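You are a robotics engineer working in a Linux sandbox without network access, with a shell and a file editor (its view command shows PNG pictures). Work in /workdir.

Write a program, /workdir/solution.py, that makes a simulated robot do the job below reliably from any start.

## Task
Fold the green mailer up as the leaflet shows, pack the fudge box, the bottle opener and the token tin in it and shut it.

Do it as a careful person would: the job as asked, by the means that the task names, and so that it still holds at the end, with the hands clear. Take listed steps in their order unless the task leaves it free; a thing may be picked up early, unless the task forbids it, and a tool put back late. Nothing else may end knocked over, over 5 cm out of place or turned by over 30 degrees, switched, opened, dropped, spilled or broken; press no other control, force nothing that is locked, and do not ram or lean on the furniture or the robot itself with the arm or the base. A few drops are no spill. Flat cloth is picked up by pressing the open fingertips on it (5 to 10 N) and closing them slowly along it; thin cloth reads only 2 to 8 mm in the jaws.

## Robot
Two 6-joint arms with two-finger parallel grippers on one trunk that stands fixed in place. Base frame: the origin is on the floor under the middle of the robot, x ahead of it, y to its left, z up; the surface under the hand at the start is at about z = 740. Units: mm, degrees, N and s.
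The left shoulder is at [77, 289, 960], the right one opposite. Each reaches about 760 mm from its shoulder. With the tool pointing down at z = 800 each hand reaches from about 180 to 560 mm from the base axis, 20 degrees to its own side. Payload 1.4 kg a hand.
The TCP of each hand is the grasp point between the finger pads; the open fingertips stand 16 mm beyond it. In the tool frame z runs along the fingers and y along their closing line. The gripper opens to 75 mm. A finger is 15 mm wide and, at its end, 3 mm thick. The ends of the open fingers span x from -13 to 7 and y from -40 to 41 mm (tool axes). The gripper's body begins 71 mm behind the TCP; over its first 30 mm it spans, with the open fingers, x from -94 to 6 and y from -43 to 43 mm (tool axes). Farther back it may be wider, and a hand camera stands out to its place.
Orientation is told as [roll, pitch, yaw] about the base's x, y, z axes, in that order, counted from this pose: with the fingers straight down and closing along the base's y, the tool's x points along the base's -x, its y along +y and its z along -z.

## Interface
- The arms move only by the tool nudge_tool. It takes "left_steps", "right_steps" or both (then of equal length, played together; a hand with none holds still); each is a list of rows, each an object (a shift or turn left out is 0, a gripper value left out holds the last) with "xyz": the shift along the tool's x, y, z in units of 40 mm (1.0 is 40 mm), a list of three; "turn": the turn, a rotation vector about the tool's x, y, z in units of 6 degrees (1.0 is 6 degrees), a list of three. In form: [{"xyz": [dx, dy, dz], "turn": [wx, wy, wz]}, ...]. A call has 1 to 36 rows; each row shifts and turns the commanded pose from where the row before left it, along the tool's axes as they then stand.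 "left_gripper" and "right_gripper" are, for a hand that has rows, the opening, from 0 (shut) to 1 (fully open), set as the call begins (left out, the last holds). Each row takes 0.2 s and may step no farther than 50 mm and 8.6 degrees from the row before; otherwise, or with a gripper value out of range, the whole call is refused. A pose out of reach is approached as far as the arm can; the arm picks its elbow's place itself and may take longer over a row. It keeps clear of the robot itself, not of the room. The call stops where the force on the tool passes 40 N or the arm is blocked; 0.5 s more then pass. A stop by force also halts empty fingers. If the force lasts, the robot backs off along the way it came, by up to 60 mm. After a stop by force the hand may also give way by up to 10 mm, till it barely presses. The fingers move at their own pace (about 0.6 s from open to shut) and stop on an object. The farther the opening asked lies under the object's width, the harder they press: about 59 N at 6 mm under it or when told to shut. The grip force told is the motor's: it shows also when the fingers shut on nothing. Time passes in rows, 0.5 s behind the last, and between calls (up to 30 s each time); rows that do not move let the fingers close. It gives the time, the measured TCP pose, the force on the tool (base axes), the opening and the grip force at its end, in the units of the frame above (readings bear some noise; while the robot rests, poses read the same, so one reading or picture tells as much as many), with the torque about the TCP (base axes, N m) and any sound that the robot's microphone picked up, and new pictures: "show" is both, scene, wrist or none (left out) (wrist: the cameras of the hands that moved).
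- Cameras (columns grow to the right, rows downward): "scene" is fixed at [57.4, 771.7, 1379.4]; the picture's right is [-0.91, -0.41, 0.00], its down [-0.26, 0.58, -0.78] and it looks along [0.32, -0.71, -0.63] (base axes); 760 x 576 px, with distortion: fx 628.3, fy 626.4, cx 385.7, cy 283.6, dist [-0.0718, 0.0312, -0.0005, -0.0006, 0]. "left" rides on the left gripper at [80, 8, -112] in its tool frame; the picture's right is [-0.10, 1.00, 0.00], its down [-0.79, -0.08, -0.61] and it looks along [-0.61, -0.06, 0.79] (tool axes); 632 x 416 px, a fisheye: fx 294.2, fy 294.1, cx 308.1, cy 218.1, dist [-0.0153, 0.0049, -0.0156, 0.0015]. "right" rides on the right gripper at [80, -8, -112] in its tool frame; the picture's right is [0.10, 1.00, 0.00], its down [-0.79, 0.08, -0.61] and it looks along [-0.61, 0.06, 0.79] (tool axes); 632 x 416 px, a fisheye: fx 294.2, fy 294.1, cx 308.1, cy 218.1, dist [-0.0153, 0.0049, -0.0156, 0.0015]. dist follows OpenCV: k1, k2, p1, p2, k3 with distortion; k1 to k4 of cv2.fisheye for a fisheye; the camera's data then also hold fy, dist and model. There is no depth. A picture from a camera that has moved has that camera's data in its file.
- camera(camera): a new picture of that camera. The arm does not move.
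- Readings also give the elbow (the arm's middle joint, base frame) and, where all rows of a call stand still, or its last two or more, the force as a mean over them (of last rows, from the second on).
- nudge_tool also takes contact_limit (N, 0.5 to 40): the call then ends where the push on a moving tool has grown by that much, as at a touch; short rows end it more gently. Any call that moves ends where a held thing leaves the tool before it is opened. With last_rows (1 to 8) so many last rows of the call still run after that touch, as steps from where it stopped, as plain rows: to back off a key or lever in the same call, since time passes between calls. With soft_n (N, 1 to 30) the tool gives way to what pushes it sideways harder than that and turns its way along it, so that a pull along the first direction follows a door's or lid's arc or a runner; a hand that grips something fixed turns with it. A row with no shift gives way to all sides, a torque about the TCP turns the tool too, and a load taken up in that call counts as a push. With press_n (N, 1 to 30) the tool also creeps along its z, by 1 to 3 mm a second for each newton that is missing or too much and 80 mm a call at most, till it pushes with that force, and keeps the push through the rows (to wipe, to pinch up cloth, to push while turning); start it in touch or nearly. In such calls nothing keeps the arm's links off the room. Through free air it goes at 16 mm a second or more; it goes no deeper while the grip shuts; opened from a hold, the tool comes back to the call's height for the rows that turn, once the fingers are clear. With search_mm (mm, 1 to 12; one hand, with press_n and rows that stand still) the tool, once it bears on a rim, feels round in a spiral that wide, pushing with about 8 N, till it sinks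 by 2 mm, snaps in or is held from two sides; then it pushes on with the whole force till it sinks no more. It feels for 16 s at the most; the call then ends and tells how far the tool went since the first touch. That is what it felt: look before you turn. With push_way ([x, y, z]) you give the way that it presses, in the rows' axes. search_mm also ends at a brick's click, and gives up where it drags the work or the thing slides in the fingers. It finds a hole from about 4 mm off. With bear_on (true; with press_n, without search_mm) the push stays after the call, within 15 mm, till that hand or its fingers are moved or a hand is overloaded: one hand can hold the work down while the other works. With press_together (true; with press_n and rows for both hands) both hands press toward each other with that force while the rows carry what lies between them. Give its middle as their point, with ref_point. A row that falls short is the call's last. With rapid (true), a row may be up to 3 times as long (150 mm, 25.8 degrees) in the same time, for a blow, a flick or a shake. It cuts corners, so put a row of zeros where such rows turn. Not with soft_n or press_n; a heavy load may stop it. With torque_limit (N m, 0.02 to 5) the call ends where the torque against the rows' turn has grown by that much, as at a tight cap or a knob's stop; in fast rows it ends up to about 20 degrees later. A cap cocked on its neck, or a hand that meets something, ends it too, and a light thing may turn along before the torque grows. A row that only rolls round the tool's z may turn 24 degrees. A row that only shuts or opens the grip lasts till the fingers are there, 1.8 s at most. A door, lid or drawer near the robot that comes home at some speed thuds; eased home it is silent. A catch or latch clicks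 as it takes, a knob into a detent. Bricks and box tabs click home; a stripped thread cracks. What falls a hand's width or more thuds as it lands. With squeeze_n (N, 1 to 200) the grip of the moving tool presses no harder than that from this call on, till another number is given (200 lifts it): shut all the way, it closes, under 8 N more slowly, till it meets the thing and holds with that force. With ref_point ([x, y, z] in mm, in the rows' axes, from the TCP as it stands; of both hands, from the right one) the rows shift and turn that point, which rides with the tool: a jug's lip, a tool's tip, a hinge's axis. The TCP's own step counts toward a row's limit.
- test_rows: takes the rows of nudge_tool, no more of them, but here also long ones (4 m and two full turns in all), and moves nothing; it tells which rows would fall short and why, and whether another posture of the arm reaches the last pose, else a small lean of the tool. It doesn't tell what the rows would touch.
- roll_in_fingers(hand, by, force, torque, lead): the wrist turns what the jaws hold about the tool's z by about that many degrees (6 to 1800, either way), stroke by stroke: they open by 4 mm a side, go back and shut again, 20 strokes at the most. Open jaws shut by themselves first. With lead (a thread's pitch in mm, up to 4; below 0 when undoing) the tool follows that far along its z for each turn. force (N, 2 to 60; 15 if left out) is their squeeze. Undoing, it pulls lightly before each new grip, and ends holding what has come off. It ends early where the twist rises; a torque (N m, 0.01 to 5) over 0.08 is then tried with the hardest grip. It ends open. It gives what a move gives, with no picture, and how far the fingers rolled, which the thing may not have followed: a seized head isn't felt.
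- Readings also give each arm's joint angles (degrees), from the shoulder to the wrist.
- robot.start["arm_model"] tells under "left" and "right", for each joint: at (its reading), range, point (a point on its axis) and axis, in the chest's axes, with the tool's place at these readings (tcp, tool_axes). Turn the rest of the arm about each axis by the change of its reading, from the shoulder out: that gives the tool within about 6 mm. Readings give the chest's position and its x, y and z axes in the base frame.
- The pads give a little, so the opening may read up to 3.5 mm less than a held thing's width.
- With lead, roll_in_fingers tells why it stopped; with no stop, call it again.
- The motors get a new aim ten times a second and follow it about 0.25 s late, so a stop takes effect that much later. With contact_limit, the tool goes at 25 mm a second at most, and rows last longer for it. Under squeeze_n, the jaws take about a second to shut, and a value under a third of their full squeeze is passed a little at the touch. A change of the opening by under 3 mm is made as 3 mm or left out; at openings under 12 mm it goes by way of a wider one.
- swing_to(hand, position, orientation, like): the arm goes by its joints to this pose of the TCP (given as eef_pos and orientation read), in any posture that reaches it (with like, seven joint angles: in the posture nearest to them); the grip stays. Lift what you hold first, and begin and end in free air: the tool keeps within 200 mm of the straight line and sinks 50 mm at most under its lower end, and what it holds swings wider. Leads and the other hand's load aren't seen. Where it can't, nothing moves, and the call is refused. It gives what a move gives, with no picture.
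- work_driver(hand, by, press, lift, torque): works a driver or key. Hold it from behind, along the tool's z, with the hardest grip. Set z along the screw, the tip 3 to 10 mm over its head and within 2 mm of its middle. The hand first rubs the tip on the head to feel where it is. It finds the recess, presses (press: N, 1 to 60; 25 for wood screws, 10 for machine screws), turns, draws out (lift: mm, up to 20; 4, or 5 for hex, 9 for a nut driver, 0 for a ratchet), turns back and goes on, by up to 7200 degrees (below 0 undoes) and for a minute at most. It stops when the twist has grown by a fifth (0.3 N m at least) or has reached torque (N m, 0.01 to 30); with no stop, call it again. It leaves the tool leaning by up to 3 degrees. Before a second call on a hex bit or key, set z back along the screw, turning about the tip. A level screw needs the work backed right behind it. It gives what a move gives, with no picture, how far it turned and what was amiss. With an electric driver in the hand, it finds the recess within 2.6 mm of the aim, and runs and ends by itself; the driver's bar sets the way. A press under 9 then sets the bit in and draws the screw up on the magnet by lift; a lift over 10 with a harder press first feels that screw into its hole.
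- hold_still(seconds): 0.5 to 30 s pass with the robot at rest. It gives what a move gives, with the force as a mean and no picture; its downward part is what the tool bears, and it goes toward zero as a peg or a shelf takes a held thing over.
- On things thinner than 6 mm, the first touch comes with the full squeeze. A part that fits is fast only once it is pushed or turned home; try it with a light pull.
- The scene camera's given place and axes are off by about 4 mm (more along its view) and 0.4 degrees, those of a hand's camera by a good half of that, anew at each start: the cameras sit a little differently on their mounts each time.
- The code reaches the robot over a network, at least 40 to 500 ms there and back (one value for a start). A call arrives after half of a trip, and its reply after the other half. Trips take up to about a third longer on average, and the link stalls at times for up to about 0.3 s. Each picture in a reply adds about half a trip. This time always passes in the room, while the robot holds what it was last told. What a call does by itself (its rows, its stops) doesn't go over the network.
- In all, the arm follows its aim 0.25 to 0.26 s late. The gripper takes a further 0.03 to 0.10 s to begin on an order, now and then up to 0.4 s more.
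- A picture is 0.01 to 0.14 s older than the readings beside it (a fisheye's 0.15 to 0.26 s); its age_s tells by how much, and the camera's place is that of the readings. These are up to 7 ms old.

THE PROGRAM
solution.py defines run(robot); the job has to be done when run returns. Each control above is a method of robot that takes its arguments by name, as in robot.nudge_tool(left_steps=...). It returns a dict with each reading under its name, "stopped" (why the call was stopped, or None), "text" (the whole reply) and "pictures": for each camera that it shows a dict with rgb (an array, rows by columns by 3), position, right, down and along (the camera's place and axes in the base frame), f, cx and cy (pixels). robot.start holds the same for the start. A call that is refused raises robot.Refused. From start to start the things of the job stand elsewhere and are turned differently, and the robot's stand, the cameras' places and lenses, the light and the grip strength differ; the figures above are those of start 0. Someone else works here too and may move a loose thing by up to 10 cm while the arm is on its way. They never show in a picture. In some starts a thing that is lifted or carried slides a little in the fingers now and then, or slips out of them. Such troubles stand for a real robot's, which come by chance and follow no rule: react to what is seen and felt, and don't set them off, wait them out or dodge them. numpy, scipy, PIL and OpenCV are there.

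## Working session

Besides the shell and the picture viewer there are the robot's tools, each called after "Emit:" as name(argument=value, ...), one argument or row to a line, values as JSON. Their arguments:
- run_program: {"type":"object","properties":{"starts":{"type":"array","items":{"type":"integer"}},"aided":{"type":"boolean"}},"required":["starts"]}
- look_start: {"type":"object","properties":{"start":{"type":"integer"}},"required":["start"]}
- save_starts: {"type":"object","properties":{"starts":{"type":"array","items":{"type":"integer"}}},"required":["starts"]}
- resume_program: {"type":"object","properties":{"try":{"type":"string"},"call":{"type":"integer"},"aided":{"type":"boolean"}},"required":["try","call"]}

Start 0 reads:
t: 0.0
left_eef_pos: [320.1, 101.3, 978.0]
left_orientation: [0.3, -0.6, -0.5]
left_wrist_force: [-0.1, 0.0, 0.4]
left_ft_torque: [0.0, 0.01, 0.01]
left_gripper_width: 75.0
left_grip_force: 0.3
left_joint angles: [33.5, 20.0, 0.0, 81.4, 78.3, 90.6, 33.0]
left_elbow: [151.8, 238.8, 1208.1]
right_eef_pos: [358.9, -161.5, 952.6]
right_orientation: [0.8, 0.1, 0.4]
right_wrist_force: [0.8, -0.2, 0.6]
right_ft_torque: [0.0, 0.05, 0.01]
right_gripper_width: 75.0
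right_grip_force: 0.0
right_joint angles: [21.7, 21.6, 0.0, 85.0, 73.2, 89.3, 21.3]
right_elbow: [169.0, -257.0, 1206.0]
chest position: [0.1, 0.0, 960.0]
chest axes: [[1.0, 0.0, 0.0], [0.0, 1.0, 0.0], [0.0, 0.0, 1.0]]
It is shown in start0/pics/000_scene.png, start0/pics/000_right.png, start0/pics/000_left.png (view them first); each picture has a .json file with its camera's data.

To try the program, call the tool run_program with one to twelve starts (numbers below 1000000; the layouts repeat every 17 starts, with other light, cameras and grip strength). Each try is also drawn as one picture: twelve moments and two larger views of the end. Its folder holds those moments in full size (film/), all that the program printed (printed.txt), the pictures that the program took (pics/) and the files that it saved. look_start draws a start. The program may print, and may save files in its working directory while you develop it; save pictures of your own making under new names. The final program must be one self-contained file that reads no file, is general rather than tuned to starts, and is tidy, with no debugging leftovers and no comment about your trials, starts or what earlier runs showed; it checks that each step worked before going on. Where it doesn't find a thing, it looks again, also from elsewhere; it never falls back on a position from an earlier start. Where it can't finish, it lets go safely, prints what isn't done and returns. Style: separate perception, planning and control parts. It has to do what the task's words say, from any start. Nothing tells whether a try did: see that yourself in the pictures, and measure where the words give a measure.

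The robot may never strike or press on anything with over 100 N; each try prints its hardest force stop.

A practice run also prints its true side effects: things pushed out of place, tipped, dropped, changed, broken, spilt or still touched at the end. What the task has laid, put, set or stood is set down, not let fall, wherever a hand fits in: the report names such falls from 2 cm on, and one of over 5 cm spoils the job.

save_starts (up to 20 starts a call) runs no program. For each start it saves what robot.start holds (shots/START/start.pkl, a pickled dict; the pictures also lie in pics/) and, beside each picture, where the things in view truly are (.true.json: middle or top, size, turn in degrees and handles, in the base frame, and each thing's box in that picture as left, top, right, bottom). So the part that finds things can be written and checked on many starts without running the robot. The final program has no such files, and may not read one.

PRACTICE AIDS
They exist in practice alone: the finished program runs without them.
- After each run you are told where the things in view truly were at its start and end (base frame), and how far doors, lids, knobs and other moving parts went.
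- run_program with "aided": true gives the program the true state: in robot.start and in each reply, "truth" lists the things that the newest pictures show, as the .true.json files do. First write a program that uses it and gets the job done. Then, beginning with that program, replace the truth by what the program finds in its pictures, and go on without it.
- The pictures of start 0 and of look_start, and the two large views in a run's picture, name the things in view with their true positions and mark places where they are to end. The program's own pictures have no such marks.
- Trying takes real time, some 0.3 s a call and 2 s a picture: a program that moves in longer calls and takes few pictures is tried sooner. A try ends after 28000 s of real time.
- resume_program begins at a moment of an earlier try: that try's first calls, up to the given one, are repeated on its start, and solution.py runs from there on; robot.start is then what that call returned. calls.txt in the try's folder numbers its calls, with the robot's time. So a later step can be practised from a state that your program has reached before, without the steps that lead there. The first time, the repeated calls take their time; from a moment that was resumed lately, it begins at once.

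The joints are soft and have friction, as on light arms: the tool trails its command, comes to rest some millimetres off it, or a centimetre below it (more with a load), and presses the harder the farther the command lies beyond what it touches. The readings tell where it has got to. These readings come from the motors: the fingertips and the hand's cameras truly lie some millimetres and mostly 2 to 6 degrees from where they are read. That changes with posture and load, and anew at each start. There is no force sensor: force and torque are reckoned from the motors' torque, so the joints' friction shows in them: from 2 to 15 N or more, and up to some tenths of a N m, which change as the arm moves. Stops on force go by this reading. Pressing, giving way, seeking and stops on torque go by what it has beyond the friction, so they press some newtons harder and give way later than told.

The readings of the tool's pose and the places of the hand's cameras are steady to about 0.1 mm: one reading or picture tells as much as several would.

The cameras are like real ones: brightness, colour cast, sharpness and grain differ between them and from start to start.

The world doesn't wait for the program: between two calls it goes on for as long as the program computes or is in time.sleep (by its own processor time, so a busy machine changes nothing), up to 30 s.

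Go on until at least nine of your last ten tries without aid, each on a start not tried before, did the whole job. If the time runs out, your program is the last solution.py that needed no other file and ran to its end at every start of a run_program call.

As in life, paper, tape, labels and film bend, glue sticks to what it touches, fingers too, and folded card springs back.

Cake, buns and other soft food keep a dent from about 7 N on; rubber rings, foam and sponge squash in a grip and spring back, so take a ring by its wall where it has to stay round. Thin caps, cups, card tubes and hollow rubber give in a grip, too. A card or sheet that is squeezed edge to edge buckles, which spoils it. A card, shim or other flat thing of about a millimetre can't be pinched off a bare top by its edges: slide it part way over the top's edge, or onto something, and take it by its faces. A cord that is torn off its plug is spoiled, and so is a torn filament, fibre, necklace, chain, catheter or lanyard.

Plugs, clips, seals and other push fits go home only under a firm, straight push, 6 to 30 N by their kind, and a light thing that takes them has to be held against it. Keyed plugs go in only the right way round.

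```bash
cd /workdir; ls -laR . | head -50; cat start0/pics/*.json; nproc; free -g; python3 -c "import cv2, scipy, numpy; print(cv2.__version__, scipy.__version__, numpy.__version__)"
```

```text
.:
total 16
drwxr-xr-x  4 agent agent 4096 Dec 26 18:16 .
drwxr-xr-x 22 root  root  4096 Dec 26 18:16 ..
drwxr-xr-x  2 agent agent 4096 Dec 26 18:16 pics
drwxr-xr-x  3 agent agent 4096 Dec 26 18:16 start0

./pics:
total 8
drwxr-xr-x 2 agent agent 4096 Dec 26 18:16 .
drwxr-xr-x 4 agent agent 4096 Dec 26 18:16 ..

./start0:
total 12
drwxr-xr-x 3 agent agent 4096 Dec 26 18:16 .
drwxr-xr-x 4 agent agent 4096 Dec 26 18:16 ..
drwxr-xr-x 2 agent agent 4096 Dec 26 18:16 pics

./start0/pics:
total 1348
drwxr-xr-x 2 agent agent   4096 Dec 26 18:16 .
drwxr-xr-x 3 agent agent   4096 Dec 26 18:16 ..
-rw-r--r-- 1 agent agent    272 Jan  1  1970 000_left.json
-rw-r--r-- 1 agent agent 402312 Jan  1  1970 000_left.png
-rw-r--r-- 1 agent agent    273 Jan  1  1970 000_right.json
-rw-r--r-- 1 agent agent 389564 Jan  1  1970 000_right.png
-rw-r--r-- 1 agent agent    275 Jan  1  1970 000_scene.json
-rw-r--r-- 1 agent agent 560695 Jan  1  1970 000_scene.png
{"position": [239.0, 110.0, 1089.0], "right": [0.1072, 0.9942, 0.007], "down": [0.7794, -0.0884, 0.6202], "along": [0.6173, -0.061, -0.7844], "f": 294.2, "cx": 308.1, "cy": 218.1, "fy": 294.1, "dist": [-0.0153, 0.0049, -0.0156, 0.0015], "model": "fisheye", "age_s": 0.169}{"position": [279.6, -170.7, 1064.5], "right": [-0.104, 0.9945, 0.0141], "down": [0.7869, 0.0736, 0.6126], "along": [0.6083, 0.0748, -0.7902], "f": 294.2, "cx": 308.1, "cy": 218.1, "fy": 294.1, "dist": [-0.0153, 0.0049, -0.0156, 0.0015], "model": "fisheye", "age_s": 0.218}{"position": [57.4, 771.7, 1379.4], "right": [-0.9131, -0.4076, 0.0], "down": [-0.2571, 0.576, -0.7759], "along":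 [0.3163, -0.7085, -0.6308], "f": 628.3, "cx": 385.7, "cy": 283.6, "fy": 626.4, "dist": [-0.0718, 0.0312, -0.0005, -0.0006, 0], "model": "radial", "age_s": 0.092}2
               total        used        free      shared  buff/cache   available
Mem:               3           0           3           0           0           3
Swap:              0           0           0
4.12.0 1.16.1 2.3.5
```

View /workdir/start0/pics/000_scene.png

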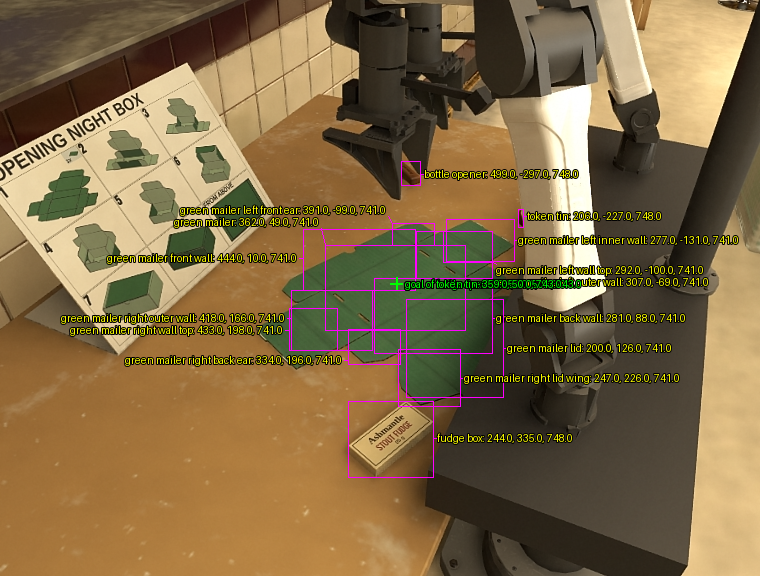

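View /workdir/start0/pics/000_right.png

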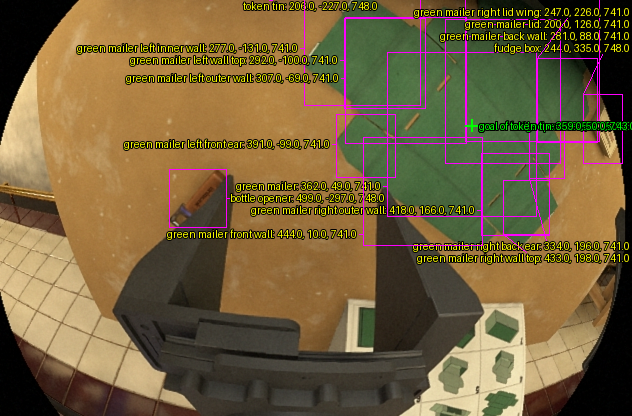

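View /workdir/start0/pics/000_left.png

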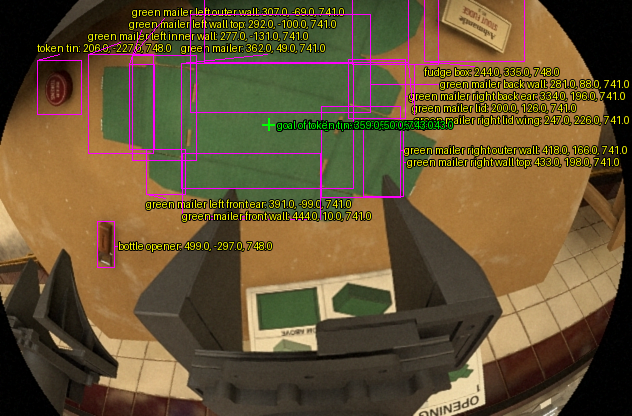

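Emit:
save_starts(
  starts=[0,1,2,3,4,5,6,7,8,9,10,11,12,13,14,15,16],
)

```text
shots/0: start.pkl, pics/000_scene.true.json, pics/000_right.true.json, pics/000_left.true.json
shots/1: start.pkl, pics/000_scene.true.json, pics/000_right.true.json, pics/000_left.true.json
shots/2: start.pkl, pics/000_scene.true.json, pics/000_right.true.json, pics/000_left.true.json
shots/3: start.pkl, pics/000_scene.true.json, pics/000_right.true.json, pics/000_left.true.json
shots/4: start.pkl, pics/000_scene.true.json, pics/000_right.true.json, pics/000_left.true.json
shots/5: start.pkl, pics/000_scene.true.json, pics/000_right.true.json, pics/000_left.true.json
shots/6: start.pkl, pics/000_scene.true.json, pics/000_right.true.json, pics/000_left.true.json
shots/7: start.pkl, pics/000_scene.true.json, pics/000_right.true.json, pics/000_left.true.json
shots/8: start.pkl, pics/000_scene.true.json, pics/000_right.true.json, pics/000_left.true.json
shots/9: start.pkl, pics/000_scene.true.json, pics/000_right.true.json, pics/000_left.true.json
shots/10: start.pkl, pics/000_scene.true.json, pics/000_right.true.json, pics/000_left.true.json
shots/11: start.pkl, pics/000_scene.true.json, pics/000_right.true.json, pics/000_left.true.json
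shots/12: start.pkl, pics/000_scene.true.json, pics/000_right.true.json, pics/000_left.true.json
shots/13: start.pkl, pics/000_scene.true.json, pics/000_right.true.json, pics/000_left.true.json
shots/14: start.pkl, pics/000_scene.true.json, pics/000_right.true.json, pics/000_left.true.json
shots/15: start.pkl, pics/000_scene.true.json, pics/000_right.true.json, pics/000_left.true.json
shots/16: start.pkl, pics/000_scene.true.json, pics/000_right.true.json, pics/000_left.true.json
```

```bash
cd /workdir; ls shots/0 shots/0/pics; python3 -c "
import pickle, json
s=pickle.load(open('shots/0/start.pkl','rb'))
for k,v in s.items():
    if k=='pictures':
        for c,p in v.items(): print(c,{a:(b if a!='rgb' else b.shape) for a,b in p.items()})
    else: print(k,v)
"; cat shots/0/pics/000_scene.true.json
```

```text
shots/0:
pics
start.pkl

shots/0/pics:
000_left.json
000_left.png
000_left.true.json
000_right.json
000_right.png
000_right.true.json
000_scene.json
000_scene.png
000_scene.true.json
stopped None
text t: 0.0
left_eef_pos: [320.1, 101.3, 978.0]
left_orientation: [0.3, -0.6, -0.5]
left_wrist_force: [-0.1, 0.0, 0.4]
left_ft_torque: [0.0, 0.01, 0.01]
left_gripper_width: 75.0
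left_grip_force: 0.3
left_joint angles: [33.5, 20.0, 0.0, 81.4, 78.3, 90.6, 33.0]
left_elbow: [151.8, 238.8, 1208.1]
right_eef_pos: [358.9, -161.5, 952.6]
right_orientation: [0.8, 0.1, 0.4]
right_wrist_force: [0.8, -0.2, 0.6]
right_ft_torque: [0.0, 0.05, 0.01]
right_gripper_width: 75.0
right_grip_force: 0.0
right_joint angles: [21.7, 21.6, 0.0, 85.0, 73.2, 89.3, 21.3]
right_elbow: [169.0, -257.0, 1206.0]
chest position: [0.1, 0.0, 960.0]
chest axes: [[1.0, 0.0, 0.0], [0.0, 1.0, 0.0], [0.0, 0.0, 1.0]]
t 0.0
left_eef_pos [320.1, 101.3, 978.0]
left_orientation [0.3, -0.6, -0.5]
left_wrist_force [-0.1, 0.0, 0.4]
left_ft_torque [0.0, 0.01, 0.01]
left_gripper_width 75.0
left_grip_force 0.3
left_joint angles [33.5, 20.0, 0.0, 81.4, 78.3, 90.6, 33.0]
left_elbow [151.8, 238.8, 1208.1]
right_eef_pos [358.9, -161.5, 952.6]
right_orientation [0.8, 0.1, 0.4]
right_wrist_force [0.8, -0.2, 0.6]
right_ft_torque [0.0, 0.05, 0.01]
right_gripper_width 75.0
right_grip_force 0.0
right_joint angles [21.7, 21.6, 0.0, 85.0, 73.2, 89.3, 21.3]
right_elbow [169.0, -257.0, 1206.0]
chest position [0.1, 0.0, 960.0]
chest axes [[1.0, 0.0, 0.0], [0.0, 1.0, 0.0], [0.0, 0.0, 1.0]]
scene {'position': array([  57.4,  771.7, 1379.4]), 'right': array([-0.9131, -0.4076,  0.    ]), 'down': array([-0.2571,  0.576 , -0.7759]), 'along': array([ 0.3163, -0.7085, -0.6308]), 'f': 628.3, 'cx': 385.7, 'cy': 283.6, 'fy': 626.4, 'dist': array([-0.0718,  0.0312, -0.0005, -0.0006,  0.    ]), 'model': 'radial', 'age_s': 0.092, 'rgb': (576, 760, 3)}
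right {'position': array([ 279.6, -170.7, 1064.5]), 'right': array([-0.104 ,  0.9945,  0.0141]), 'down': array([0.7869, 0.0736, 0.6126]), 'along': array([ 0.6083,  0.0748, -0.7902]), 'f': 294.2, 'cx': 308.1, 'cy': 218.1, 'fy': 294.1, 'dist': array([-0.0153,  0.0049, -0.0156,  0.0015]), 'model': 'fisheye', 'age_s': 0.218, 'rgb': (416, 632, 3)}
left {'position': array([ 239.,  110., 1089.]), 'right': array([0.1072, 0.9942, 0.007 ]), 'down': array([ 0.7794, -0.0884,  0.6202]), 'along': array([ 0.6173, -0.061 , -0.7844]), 'f': 294.2, 'cx': 308.1, 'cy': 218.1, 'fy': 294.1, 'dist': array([-0.0153,  0.0049, -0.0156,  0.0015]), 'model': 'fisheye', 'age_s': 0.169, 'rgb': (416, 632, 3)}
arm_model {'left': {'at': [33.45, 19.95, 0.0, 81.38, 78.35, 90.61, 32.95], 'range': [[-148.0, 173.0], [-88.0, 118.0], [0.0, 0.0], [2.0, 175.0], [-88.0, 88.0], [2.0, 178.0], [-118.0, 118.0]], 'point': [[60.0, 300.0, -40.9], [76.7, 289.0, 0.0], [76.7, 289.0, 0.0], [151.8, 239.3, 248.2], [362.1, 100.4, 258.9], [395.4, 78.4, 185.1], [362.8, 100.4, 149.6]], 'axis': [[0.0, 0.0, -1.0], [0.5512, 0.8343, 0.0], [0.0, 0.0, 0.0], [0.5512, 0.8343, 0.0], [0.5512, 0.8343, 0.0], [0.8343, -0.5512, 0.0056], [-0.0106, -0.0058, 0.9999]], 'slides': [False, False, False, False, False, False, False], 'tcp': [320.2, 101.5, 18.1], 'tool_axes': [[-0.9999, 0.0087, -0.0106], [0.0086, 0.9999, 0.0059], [0.0106, 0.0058, -0.9999]]}, 'right': {'at': [21.72, 21.57, 0.0, 85.04, 73.15, 89.25, 21.29], 'range': [[-148.0, 173.0], [-88.0, 118.0], [0.0, 0.0], [2.0, 175.0], [-88.0, 88.0], [2.0, 178.0], [-118.0, 118.0]], 'point': [[60.0, -300.0, -40.9], [78.6, -292.6, 0.0], [78.6, -292.6, 0.0], [168.7, -256.6, 245.5], [402.8, -163.4, 233.0], [439.8, -148.7, 159.1], [403.0, -162.8, 123.7]], 'axis': [[0.0, 0.0, 1.0], [-0.3701, 0.929, 0.0], [0.0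, 0.0, 0.0], [-0.3701, 0.929, 0.0], [-0.3701, 0.929, 0.0], [-0.929, -0.3701, -0.004], [-0.0011, 0.0136, -0.9999]], 'slides': [False, False, False, False, False, False, False], 'tcp': [358.9, -161.4, -7.3], 'tool_axes': [[-1.0, -0.0076, 0.001], [-0.0076, 0.9999, 0.0136], [-0.0011, 0.0136, -0.9999]]}}
{"time_s": 0.0, "things": [{"name": "green mailer", "centre": [362.0, 49.0, 741.0], "size": [196.0, 118.0, 3.0], "yaw": 65.0, "tilt": 0, "foot_top_z": [740.0, 743.0], "box": [325, 245, 465, 330]}, {"name": "fudge box", "centre": [244.0, 335.0, 748.0], "size": [100.0, 48.0, 17.0], "yaw": -111.0, "tilt": 0, "foot_top_z": [740.0, 757.0], "box": [348, 401, 433, 477]}, {"name": "green mailer inside", "top": [359.0, 50.0, 743.0], "size": [152.0, 91.0], "yaw": 65.0}, {"name": "bottle opener", "centre": [499.0, -297.0, 748.0], "size": [114.0, 34.0, 17.0], "yaw": -38.0, "tilt": 0, "foot_top_z": [740.0, 757.0], "box": [401, 161, 420, 185]}, {"name": "token tin", "centre": [206.0, -227.0, 748.0], "size": [53.0, 53.0, 17.0], "yaw": -25.0, "tilt": 0, "foot_top_z": [740.0, 757.0], "box": [518, 209, 523, 227]}, {"name": "green mailer left front ear", "centre": [391.0, -99.0, 741.0], "handles": [[379.0, -116.0, 741.0]], "moves": "turns", "axis": [-0.9, 0.43, 0.0], "pivot": [404.0, -76.0, 741.0], "now": -0.0, "shut_open": [90.0, 0.0], "box": [392, 223, 434, 245]}, {"name": "green mailer left inner wall", "centre": [277.0, -131.0, 741.0], "handles": [[267.0, -152.0, 741.0]], "moves": "turns", "axis": [-0.9, 0.43, 0.0], "pivot": [290.0, -103.0, 741.0], "now": 0.0, "shut_open": [90.0, 0.0], "box": [446, 219, 514, 261]}, {"name": "green mailer left wall top", "centre": [292.0, -100.0, 741.0], "moves": "turns", "axis": [-0.9, 0.43, 0.0], "pivot": [293.0, -97.0, 741.0], "now": 0.0, "shut_open": [90.0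, 0.0], "box": [443, 231, 492, 262]}, {"name": "green mailer left outer wall", "centre": [307.0, -69.0, 741.0], "moves": "turns", "axis": [-0.9, 0.43, 0.0], "pivot": [320.0, -40.0, 741.0], "now": -0.0, "shut_open": [90.0, 0.0], "box": [416, 231, 492, 278]}, {"name": "green mailer back wall", "centre": [281.0, 88.0, 741.0], "moves": "turns", "axis": [0.43, 0.9, 0.0], "pivot": [309.0, 74.0, 741.0], "now": -0.0, "shut_open": [90.0, 0.0], "box": [374, 278, 492, 353]}, {"name": "green mailer right back ear", "centre": [334.0, 196.0, 741.0], "handles": [[346.0, 213.0, 741.0]], "moves": "turns", "axis": [0.9, -0.43, 0.0], "pivot": [321.0, 174.0, 741.0], "now": 0.0, "shut_open": [90.0, 0.0], "box": [348, 329, 400, 364]}, {"name": "green mailer right outer wall", "centre": [418.0, 166.0, 741.0], "moves": "turns", "axis": [0.9, -0.43, 0.0], "pivot": [405.0, 138.0, 741.0], "now": -0.0, "shut_open": [90.0, 0.0], "box": [291, 290, 372, 350]}, {"name": "green mailer lid", "centre": [200.0, 126.0, 741.0], "moves": "turns", "axis": [0.43, 0.9, 0.0], "pivot": [252.0, 101.0, 741.0], "now": -0.0, "shut_open": [90.0, 0.0], "box": [406, 299, 503, 397]}, {"name": "green mailer right lid wing", "centre": [247.0, 226.0, 741.0], "handles": [[246.0, 251.0, 741.0]], "moves": "turns", "axis": [0.9, -0.43, 0.0], "pivot": [239.0, 204.0, 741.0], "now": 0.0, "shut_open": [90.0, 0.0], "box": [398, 349, 460, 406]}, {"name": "green mailer right wall top", "centre": [433.0, 198.0, 741.0], "moves": "turns", "axis": [0.9, -0.43, 0.0], "pivot": [432.0, 194.0, 741.0], "now": 0.0, "shut_open": [90.0, 0.0], "box": [289, 308, 337, 350]}, {"name": "green mailer front wall", "centre": [444.0, 10.0, 741.0], "moves": "turns", "axis": [-0.43, -0.9, 0.0], "pivot": [416.0, 23.0, 741.0], "now": 0.0, "shut_open": [90.0, 0.0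], "box": [303, 229, 415, 290]}]}
```

```bash
cd /workdir; cat > lib0.py <<'E'
import pickle, json, numpy as np, cv2
def truth(s):
    d={}
    for c in ['scene','left','right']:
        for t in json.load(open(f'shots/{s}/pics/000_{c}.true.json'))['things']:
            d[t['name']]=t
    return d
E
python3 -c "
from lib0 import *
for s in range(17):
    d=truth(s)
    print('---',s)
    for k,t in d.items():
        if 'moves' not in t: print('  ',k,t.get('centre',t.get('top')),t['size'],t['yaw'])
d=truth(0)
for k,t in d.items(): print(t)
"
python3 -c "
import cv2,numpy as np
ims=[cv2.imread(f'/workdir/shots/{s}/pics/000_scene.png') for s in range(17)]
for j in range(3):
    a=ims[j*6:j*6+6]
    while len(a)<6: a.append(np.zeros_like(a[0]))
    cv2.imwrite(f'/workdir/pics/m{j}.png',np.vstack([np.hstack(a[:3]),np.hstack(a[3:])]))
"
```

```text
--- 0
   green mailer [362.0, 49.0, 741.0] [196.0, 118.0, 3.0] 65.0
   fudge box [244.0, 335.0, 748.0] [100.0, 48.0, 17.0] -111.0
   green mailer inside [359.0, 50.0, 743.0] [152.0, 91.0] 65.0
   bottle opener [499.0, -297.0, 748.0] [114.0, 34.0, 17.0] -38.0
   token tin [206.0, -227.0, 748.0] [53.0, 53.0, 17.0] -25.0
--- 1
   green mailer [428.0, 87.0, 741.0] [196.0, 118.0, 3.0] -89.0
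   fudge box [593.0, 320.0, 748.0] [100.0, 48.0, 17.0] -144.0
   green mailer inside [432.0, 87.0, 743.0] [152.0, 91.0] -89.0
   bottle opener [352.0, -376.0, 748.0] [114.0, 34.0, 17.0] 141.0
   token tin [316.0, -199.0, 748.0] [53.0, 53.0, 17.0] 134.0
--- 2
   green mailer [480.0, 88.0, 741.0] [196.0, 118.0, 3.0] 176.0
   fudge box [513.0, 330.0, 748.0] [100.0, 48.0, 17.0] -172.0
   green mailer inside [480.0, 84.0, 743.0] [152.0, 91.0] 176.0
   bottle opener [519.0, -334.0, 748.0] [114.0, 34.0, 17.0] 176.0
   token tin [366.0, -216.0, 748.0] [53.0, 53.0, 17.0] 48.0
--- 3
   green mailer [362.0, -13.0, 741.0] [196.0, 118.0, 3.0] -122.0
   fudge box [423.0, 450.0, 748.0] [100.0, 48.0, 17.0] 77.0
   green mailer inside [366.0, -15.0, 743.0] [152.0, 91.0] -122.0
   bottle opener [504.0, -336.0, 748.0] [114.0, 34.0, 17.0] -177.0
   token tin [307.0, -312.0, 748.0] [53.0, 53.0, 17.0] -152.0
--- 4
   green mailer [391.0, -108.0, 741.0] [196.0, 118.0, 3.0] 26.0
   fudge box [374.0, 326.0, 748.0] [100.0, 48.0, 17.0] -40.0
   green mailer inside [389.0, -104.0, 743.0] [152.0, 91.0] 26.0
   bottle opener [487.0, -338.0, 748.0] [114.0, 34.0, 17.0] -63.0
   token tin [236.0, -382.0, 748.0] [53.0, 53.0, 17.0] 33.0
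--- 5
   green mailer [438.0, 137.0, 741.0] [196.0, 118.0, 3.0] -97.0
   fudge box [392.0, 455.0, 748.0] [100.0, 48.0, 17.0] -19.0
   green mailer inside [442.0, 137.0, 743.0] [152.0, 91.0] -97.0
   bottle opener [437.0, -274.0, 748.0] [114.0, 34.0, 17.0] -105.0
   token tin [622.0, -96.0, 748.0] [53.0, 53.0, 17.0] 67.0
--- 6
   green mailer [432.0, 162.0, 741.0] [196.0, 118.0, 3.0] -70.0
   fudge box [340.0, 460.0, 748.0] [100.0, 48.0, 17.0] -114.0
   green mailer inside [436.0, 164.0, 743.0] [152.0, 91.0] -70.0
   bottle opener [330.0, -302.0, 748.0] [114.0, 34.0, 17.0] 149.0
   token tin [610.0, -87.0, 748.0] [53.0, 53.0, 17.0] -169.0
--- 7
   green mailer [503.0, -48.0, 741.0] [196.0, 118.0, 3.0] 42.0
   fudge box [526.0, 233.0, 748.0] [100.0, 48.0, 17.0] -97.0
   green mailer inside [501.0, -45.0, 743.0] [152.0, 91.0] 42.0
   bottle opener [704.0, -279.0, 748.0] [114.0, 34.0, 17.0] 90.0
   token tin [425.0, -353.0, 748.0] [53.0, 53.0, 17.0] -107.0
--- 8
   green mailer [345.0, 14.0, 741.0] [196.0, 118.0, 3.0] 34.0
   fudge box [379.0, 346.0, 748.0] [100.0, 48.0, 17.0] -140.0
   green mailer inside [343.0, 17.0, 743.0] [152.0, 91.0] 34.0
   bottle opener [462.0, -395.0, 748.0] [114.0, 34.0, 17.0] -26.0
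   token tin [408.0, -217.0, 748.0] [53.0, 53.0, 17.0] -125.0
--- 9
   green mailer [465.0, -42.0, 741.0] [196.0, 118.0, 3.0] -127.0
   fudge box [629.0, 309.0, 748.0] [100.0, 48.0, 17.0] -124.0
   green mailer inside [468.0, -44.0, 743.0] [152.0, 91.0] -127.0
   bottle opener [508.0, -359.0, 748.0] [114.0, 34.0, 17.0] 39.0
   token tin [377.0, -327.0, 748.0] [53.0, 53.0, 17.0] -23.0
--- 10
   green mailer [324.0, -12.0, 741.0] [196.0, 118.0, 3.0] -110.0
   fudge box [531.0, 264.0, 748.0] [100.0, 48.0, 17.0] 11.0
   green mailer inside [328.0, -13.0, 743.0] [152.0, 91.0] -110.0
   bottle opener [663.0, -306.0, 748.0] [114.0, 34.0, 17.0] -46.0
   token tin [442.0, -341.0, 748.0] [53.0, 53.0, 17.0] -125.0
--- 11
   green mailer [427.0, 99.0, 741.0] [196.0, 118.0, 3.0] -111.0
   fudge box [590.0, 409.0, 748.0] [100.0, 48.0, 17.0] -154.0
   green mailer inside [431.0, 97.0, 743.0] [152.0, 91.0] -111.0
   bottle opener [382.0, -332.0, 748.0] [114.0, 34.0, 17.0] -71.0
   token tin [284.0, -234.0, 748.0] [53.0, 53.0, 17.0] -24.0
--- 12
   green mailer [320.0, -74.0, 741.0] [196.0, 118.0, 3.0] -67.0
   fudge box [413.0, 294.0, 748.0] [100.0, 48.0, 17.0] -107.0
   green mailer inside [323.0, -72.0, 743.0] [152.0, 91.0] -67.0
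   bottle opener [252.0, -273.0, 748.0] [114.0, 34.0, 17.0] -6.0
   token tin [302.0, -360.0, 748.0] [53.0, 53.0, 17.0] -76.0
--- 13
   green mailer [353.0, 192.0, 741.0] [196.0, 118.0, 3.0] -72.0
   fudge box [340.0, 485.0, 748.0] [100.0, 48.0, 17.0] 43.0
   green mailer inside [357.0, 194.0, 743.0] [152.0, 91.0] -72.0
   bottle opener [323.0, -199.0, 748.0] [114.0, 34.0, 17.0] 148.0
   token tin [607.0, 9.0, 748.0] [53.0, 53.0, 17.0] -68.0
--- 14
   green mailer [497.0, 50.0, 741.0] [196.0, 118.0, 3.0] 108.0
   fudge box [325.0, 502.0, 748.0] [100.0, 48.0, 17.0] 54.0
   green mailer inside [493.0, 49.0, 743.0] [152.0, 91.0] 108.0
   bottle opener [376.0, -274.0, 748.0] [114.0, 34.0, 17.0] -70.0
   token tin [330.0, -409.0, 748.0] [53.0, 53.0, 17.0] -48.0
--- 15
   green mailer [299.0, 82.0, 741.0] [196.0, 118.0, 3.0] -84.0
   fudge box [444.0, 465.0, 748.0] [100.0, 48.0, 17.0] -110.0
   green mailer inside [303.0, 83.0, 743.0] [152.0, 91.0] -84.0
   bottle opener [511.0, -310.0, 748.0] [114.0, 34.0, 17.0] -37.0
   token tin [380.0, -174.0, 748.0] [53.0, 53.0, 17.0] -165.0
--- 16
   green mailer [448.0, 8.0, 741.0] [196.0, 118.0, 3.0] -94.0
   fudge box [599.0, 433.0, 748.0] [100.0, 48.0, 17.0] 173.0
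   green mailer inside [452.0, 7.0, 743.0] [152.0, 91.0] -94.0
   bottle opener [699.0, -274.0, 748.0] [114.0, 34.0, 17.0] -14.0
   token tin [587.0, -212.0, 748.0] [53.0, 53.0, 17.0] 62.0
{'name': 'green mailer', 'centre': [362.0, 49.0, 741.0], 'size': [196.0, 118.0, 3.0], 'yaw': 65.0, 'tilt': 0, 'foot_top_z': [740.0, 743.0], 'box': [387, 52, 536, 216]}
{'name': 'fudge box', 'centre': [244.0, 335.0, 748.0], 'size': [100.0, 48.0, 17.0], 'yaw': -111.0, 'tilt': 0, 'foot_top_z': [740.0, 757.0], 'box': [583, 94, 622, 163]}
{'name': 'green mailer inside', 'top': [359.0, 50.0, 743.0], 'size': [152.0, 91.0], 'yaw': 65.0}
{'name': 'bottle opener', 'centre': [499.0, -297.0, 748.0], 'size': [114.0, 34.0, 17.0], 'yaw': -38.0, 'tilt': 0, 'foot_top_z': [740.0, 757.0], 'box': [169, 169, 226, 227]}
{'name': 'token tin', 'centre': [206.0, -227.0, 748.0], 'size': [53.0, 53.0, 17.0], 'yaw': -25.0, 'tilt': 0, 'foot_top_z': [740.0, 757.0], 'box': [243, -53, 302, -4]}
{'name': 'green mailer left front ear', 'centre': [391.0, -99.0, 741.0], 'handles': [[379.0, -116.0, 741.0]], 'moves': 'turns', 'axis': [-0.9, 0.43, 0.0], 'pivot': [404.0, -76.0, 741.0], 'now': -0.0, 'shut_open': [90.0, 0.0], 'box': [336, 114, 395, 177]}
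{'name': 'green mailer left inner wall', 'centre': [277.0, -131.0, 741.0], 'handles': [[267.0, -152.0, 741.0]], 'moves': 'turns', 'axis': [-0.9, 0.43, 0.0], 'pivot': [290.0, -103.0, 741.0], 'now': 0.0, 'shut_open': [90.0, 0.0], 'box': [304, -10, 420, 105]}
{'name': 'green mailer left wall top', 'centre': [292.0, -100.0, 741.0], 'moves': 'turns', 'axis': [-0.9, 0.43, 0.0], 'pivot': [293.0, -97.0, 741.0], 'now': 0.0, 'shut_open': [90.0, 0.0], 'box': [344, 18, 425, 108]}
{'name': 'green mailer left outer wall', 'centre': [307.0, -69.0, 741.0], 'moves': 'turns', 'axis': [-0.9, 0.43, 0.0], 'pivot': [320.0, -40.0, 741.0], 'now': -0.0, 'shut_open': [90.0, 0.0], 'box': [345, 17, 466, 143]}
{'name': 'green mailer back wall', 'centre': [281.0, 88.0, 741.0], 'moves': 'turns', 'axis': [0.43, 0.9, 0.0], 'pivot': [309.0, 74.0, 741.0], 'now': -0.0, 'shut_open': [90.0, 0.0], 'box': [445, 19, 560, 163]}
{'name': 'green mailer right back ear', 'centre': [334.0, 196.0, 741.0], 'handles': [[346.0, 213.0, 741.0]], 'moves': 'turns', 'axis': [0.9, -0.43, 0.0], 'pivot': [321.0, 174.0, 741.0], 'now': 0.0, 'shut_open': [90.0, 0.0], 'box': [529, 124, 564, 178]}
{'name': 'green mailer right outer wall', 'centre': [418.0, 166.0, 741.0], 'moves': 'turns', 'axis': [0.9, -0.43, 0.0], 'pivot': [405.0, 138.0, 741.0], 'now': -0.0, 'shut_open': [90.0, 0.0], 'box': [481, 153, 549, 235]}
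{'name': 'green mailer lid', 'centre': [200.0, 126.0, 741.0], 'moves': 'turns', 'axis': [0.43, 0.9, 0.0], 'pivot': [252.0, 101.0, 741.0], 'now': -0.0, 'shut_open': [90.0, 0.0], 'box': [465, -24, 599, 141]}
{'name': 'green mailer right lid wing', 'centre': [247.0, 226.0, 741.0], 'handles': [[246.0, 251.0, 741.0]], 'moves': 'turns', 'axis': [0.9, -0.43, 0.0], 'pivot': [239.0, 204.0, 741.0], 'now': 0.0, 'shut_open': [90.0, 0.0], 'box': [537, 58, 597, 142]}
{'name': 'green mailer right wall top', 'centre': [433.0, 198.0, 741.0], 'moves': 'turns', 'axis': [0.9, -0.43, 0.0], 'pivot': [432.0, 194.0, 741.0], 'now': 0.0, 'shut_open': [90.0, 0.0], 'box': [503, 180, 549, 234]}
{'name': 'green mailer front wall', 'centre': [444.0, 10.0, 741.0], 'moves': 'turns', 'axis': [-0.43, -0.9, 0.0], 'pivot': [416.0, 23.0, 741.0], 'now': 0.0, 'shut_open': [90.0, 0.0], 'box': [363, 137, 482, 245]}
```

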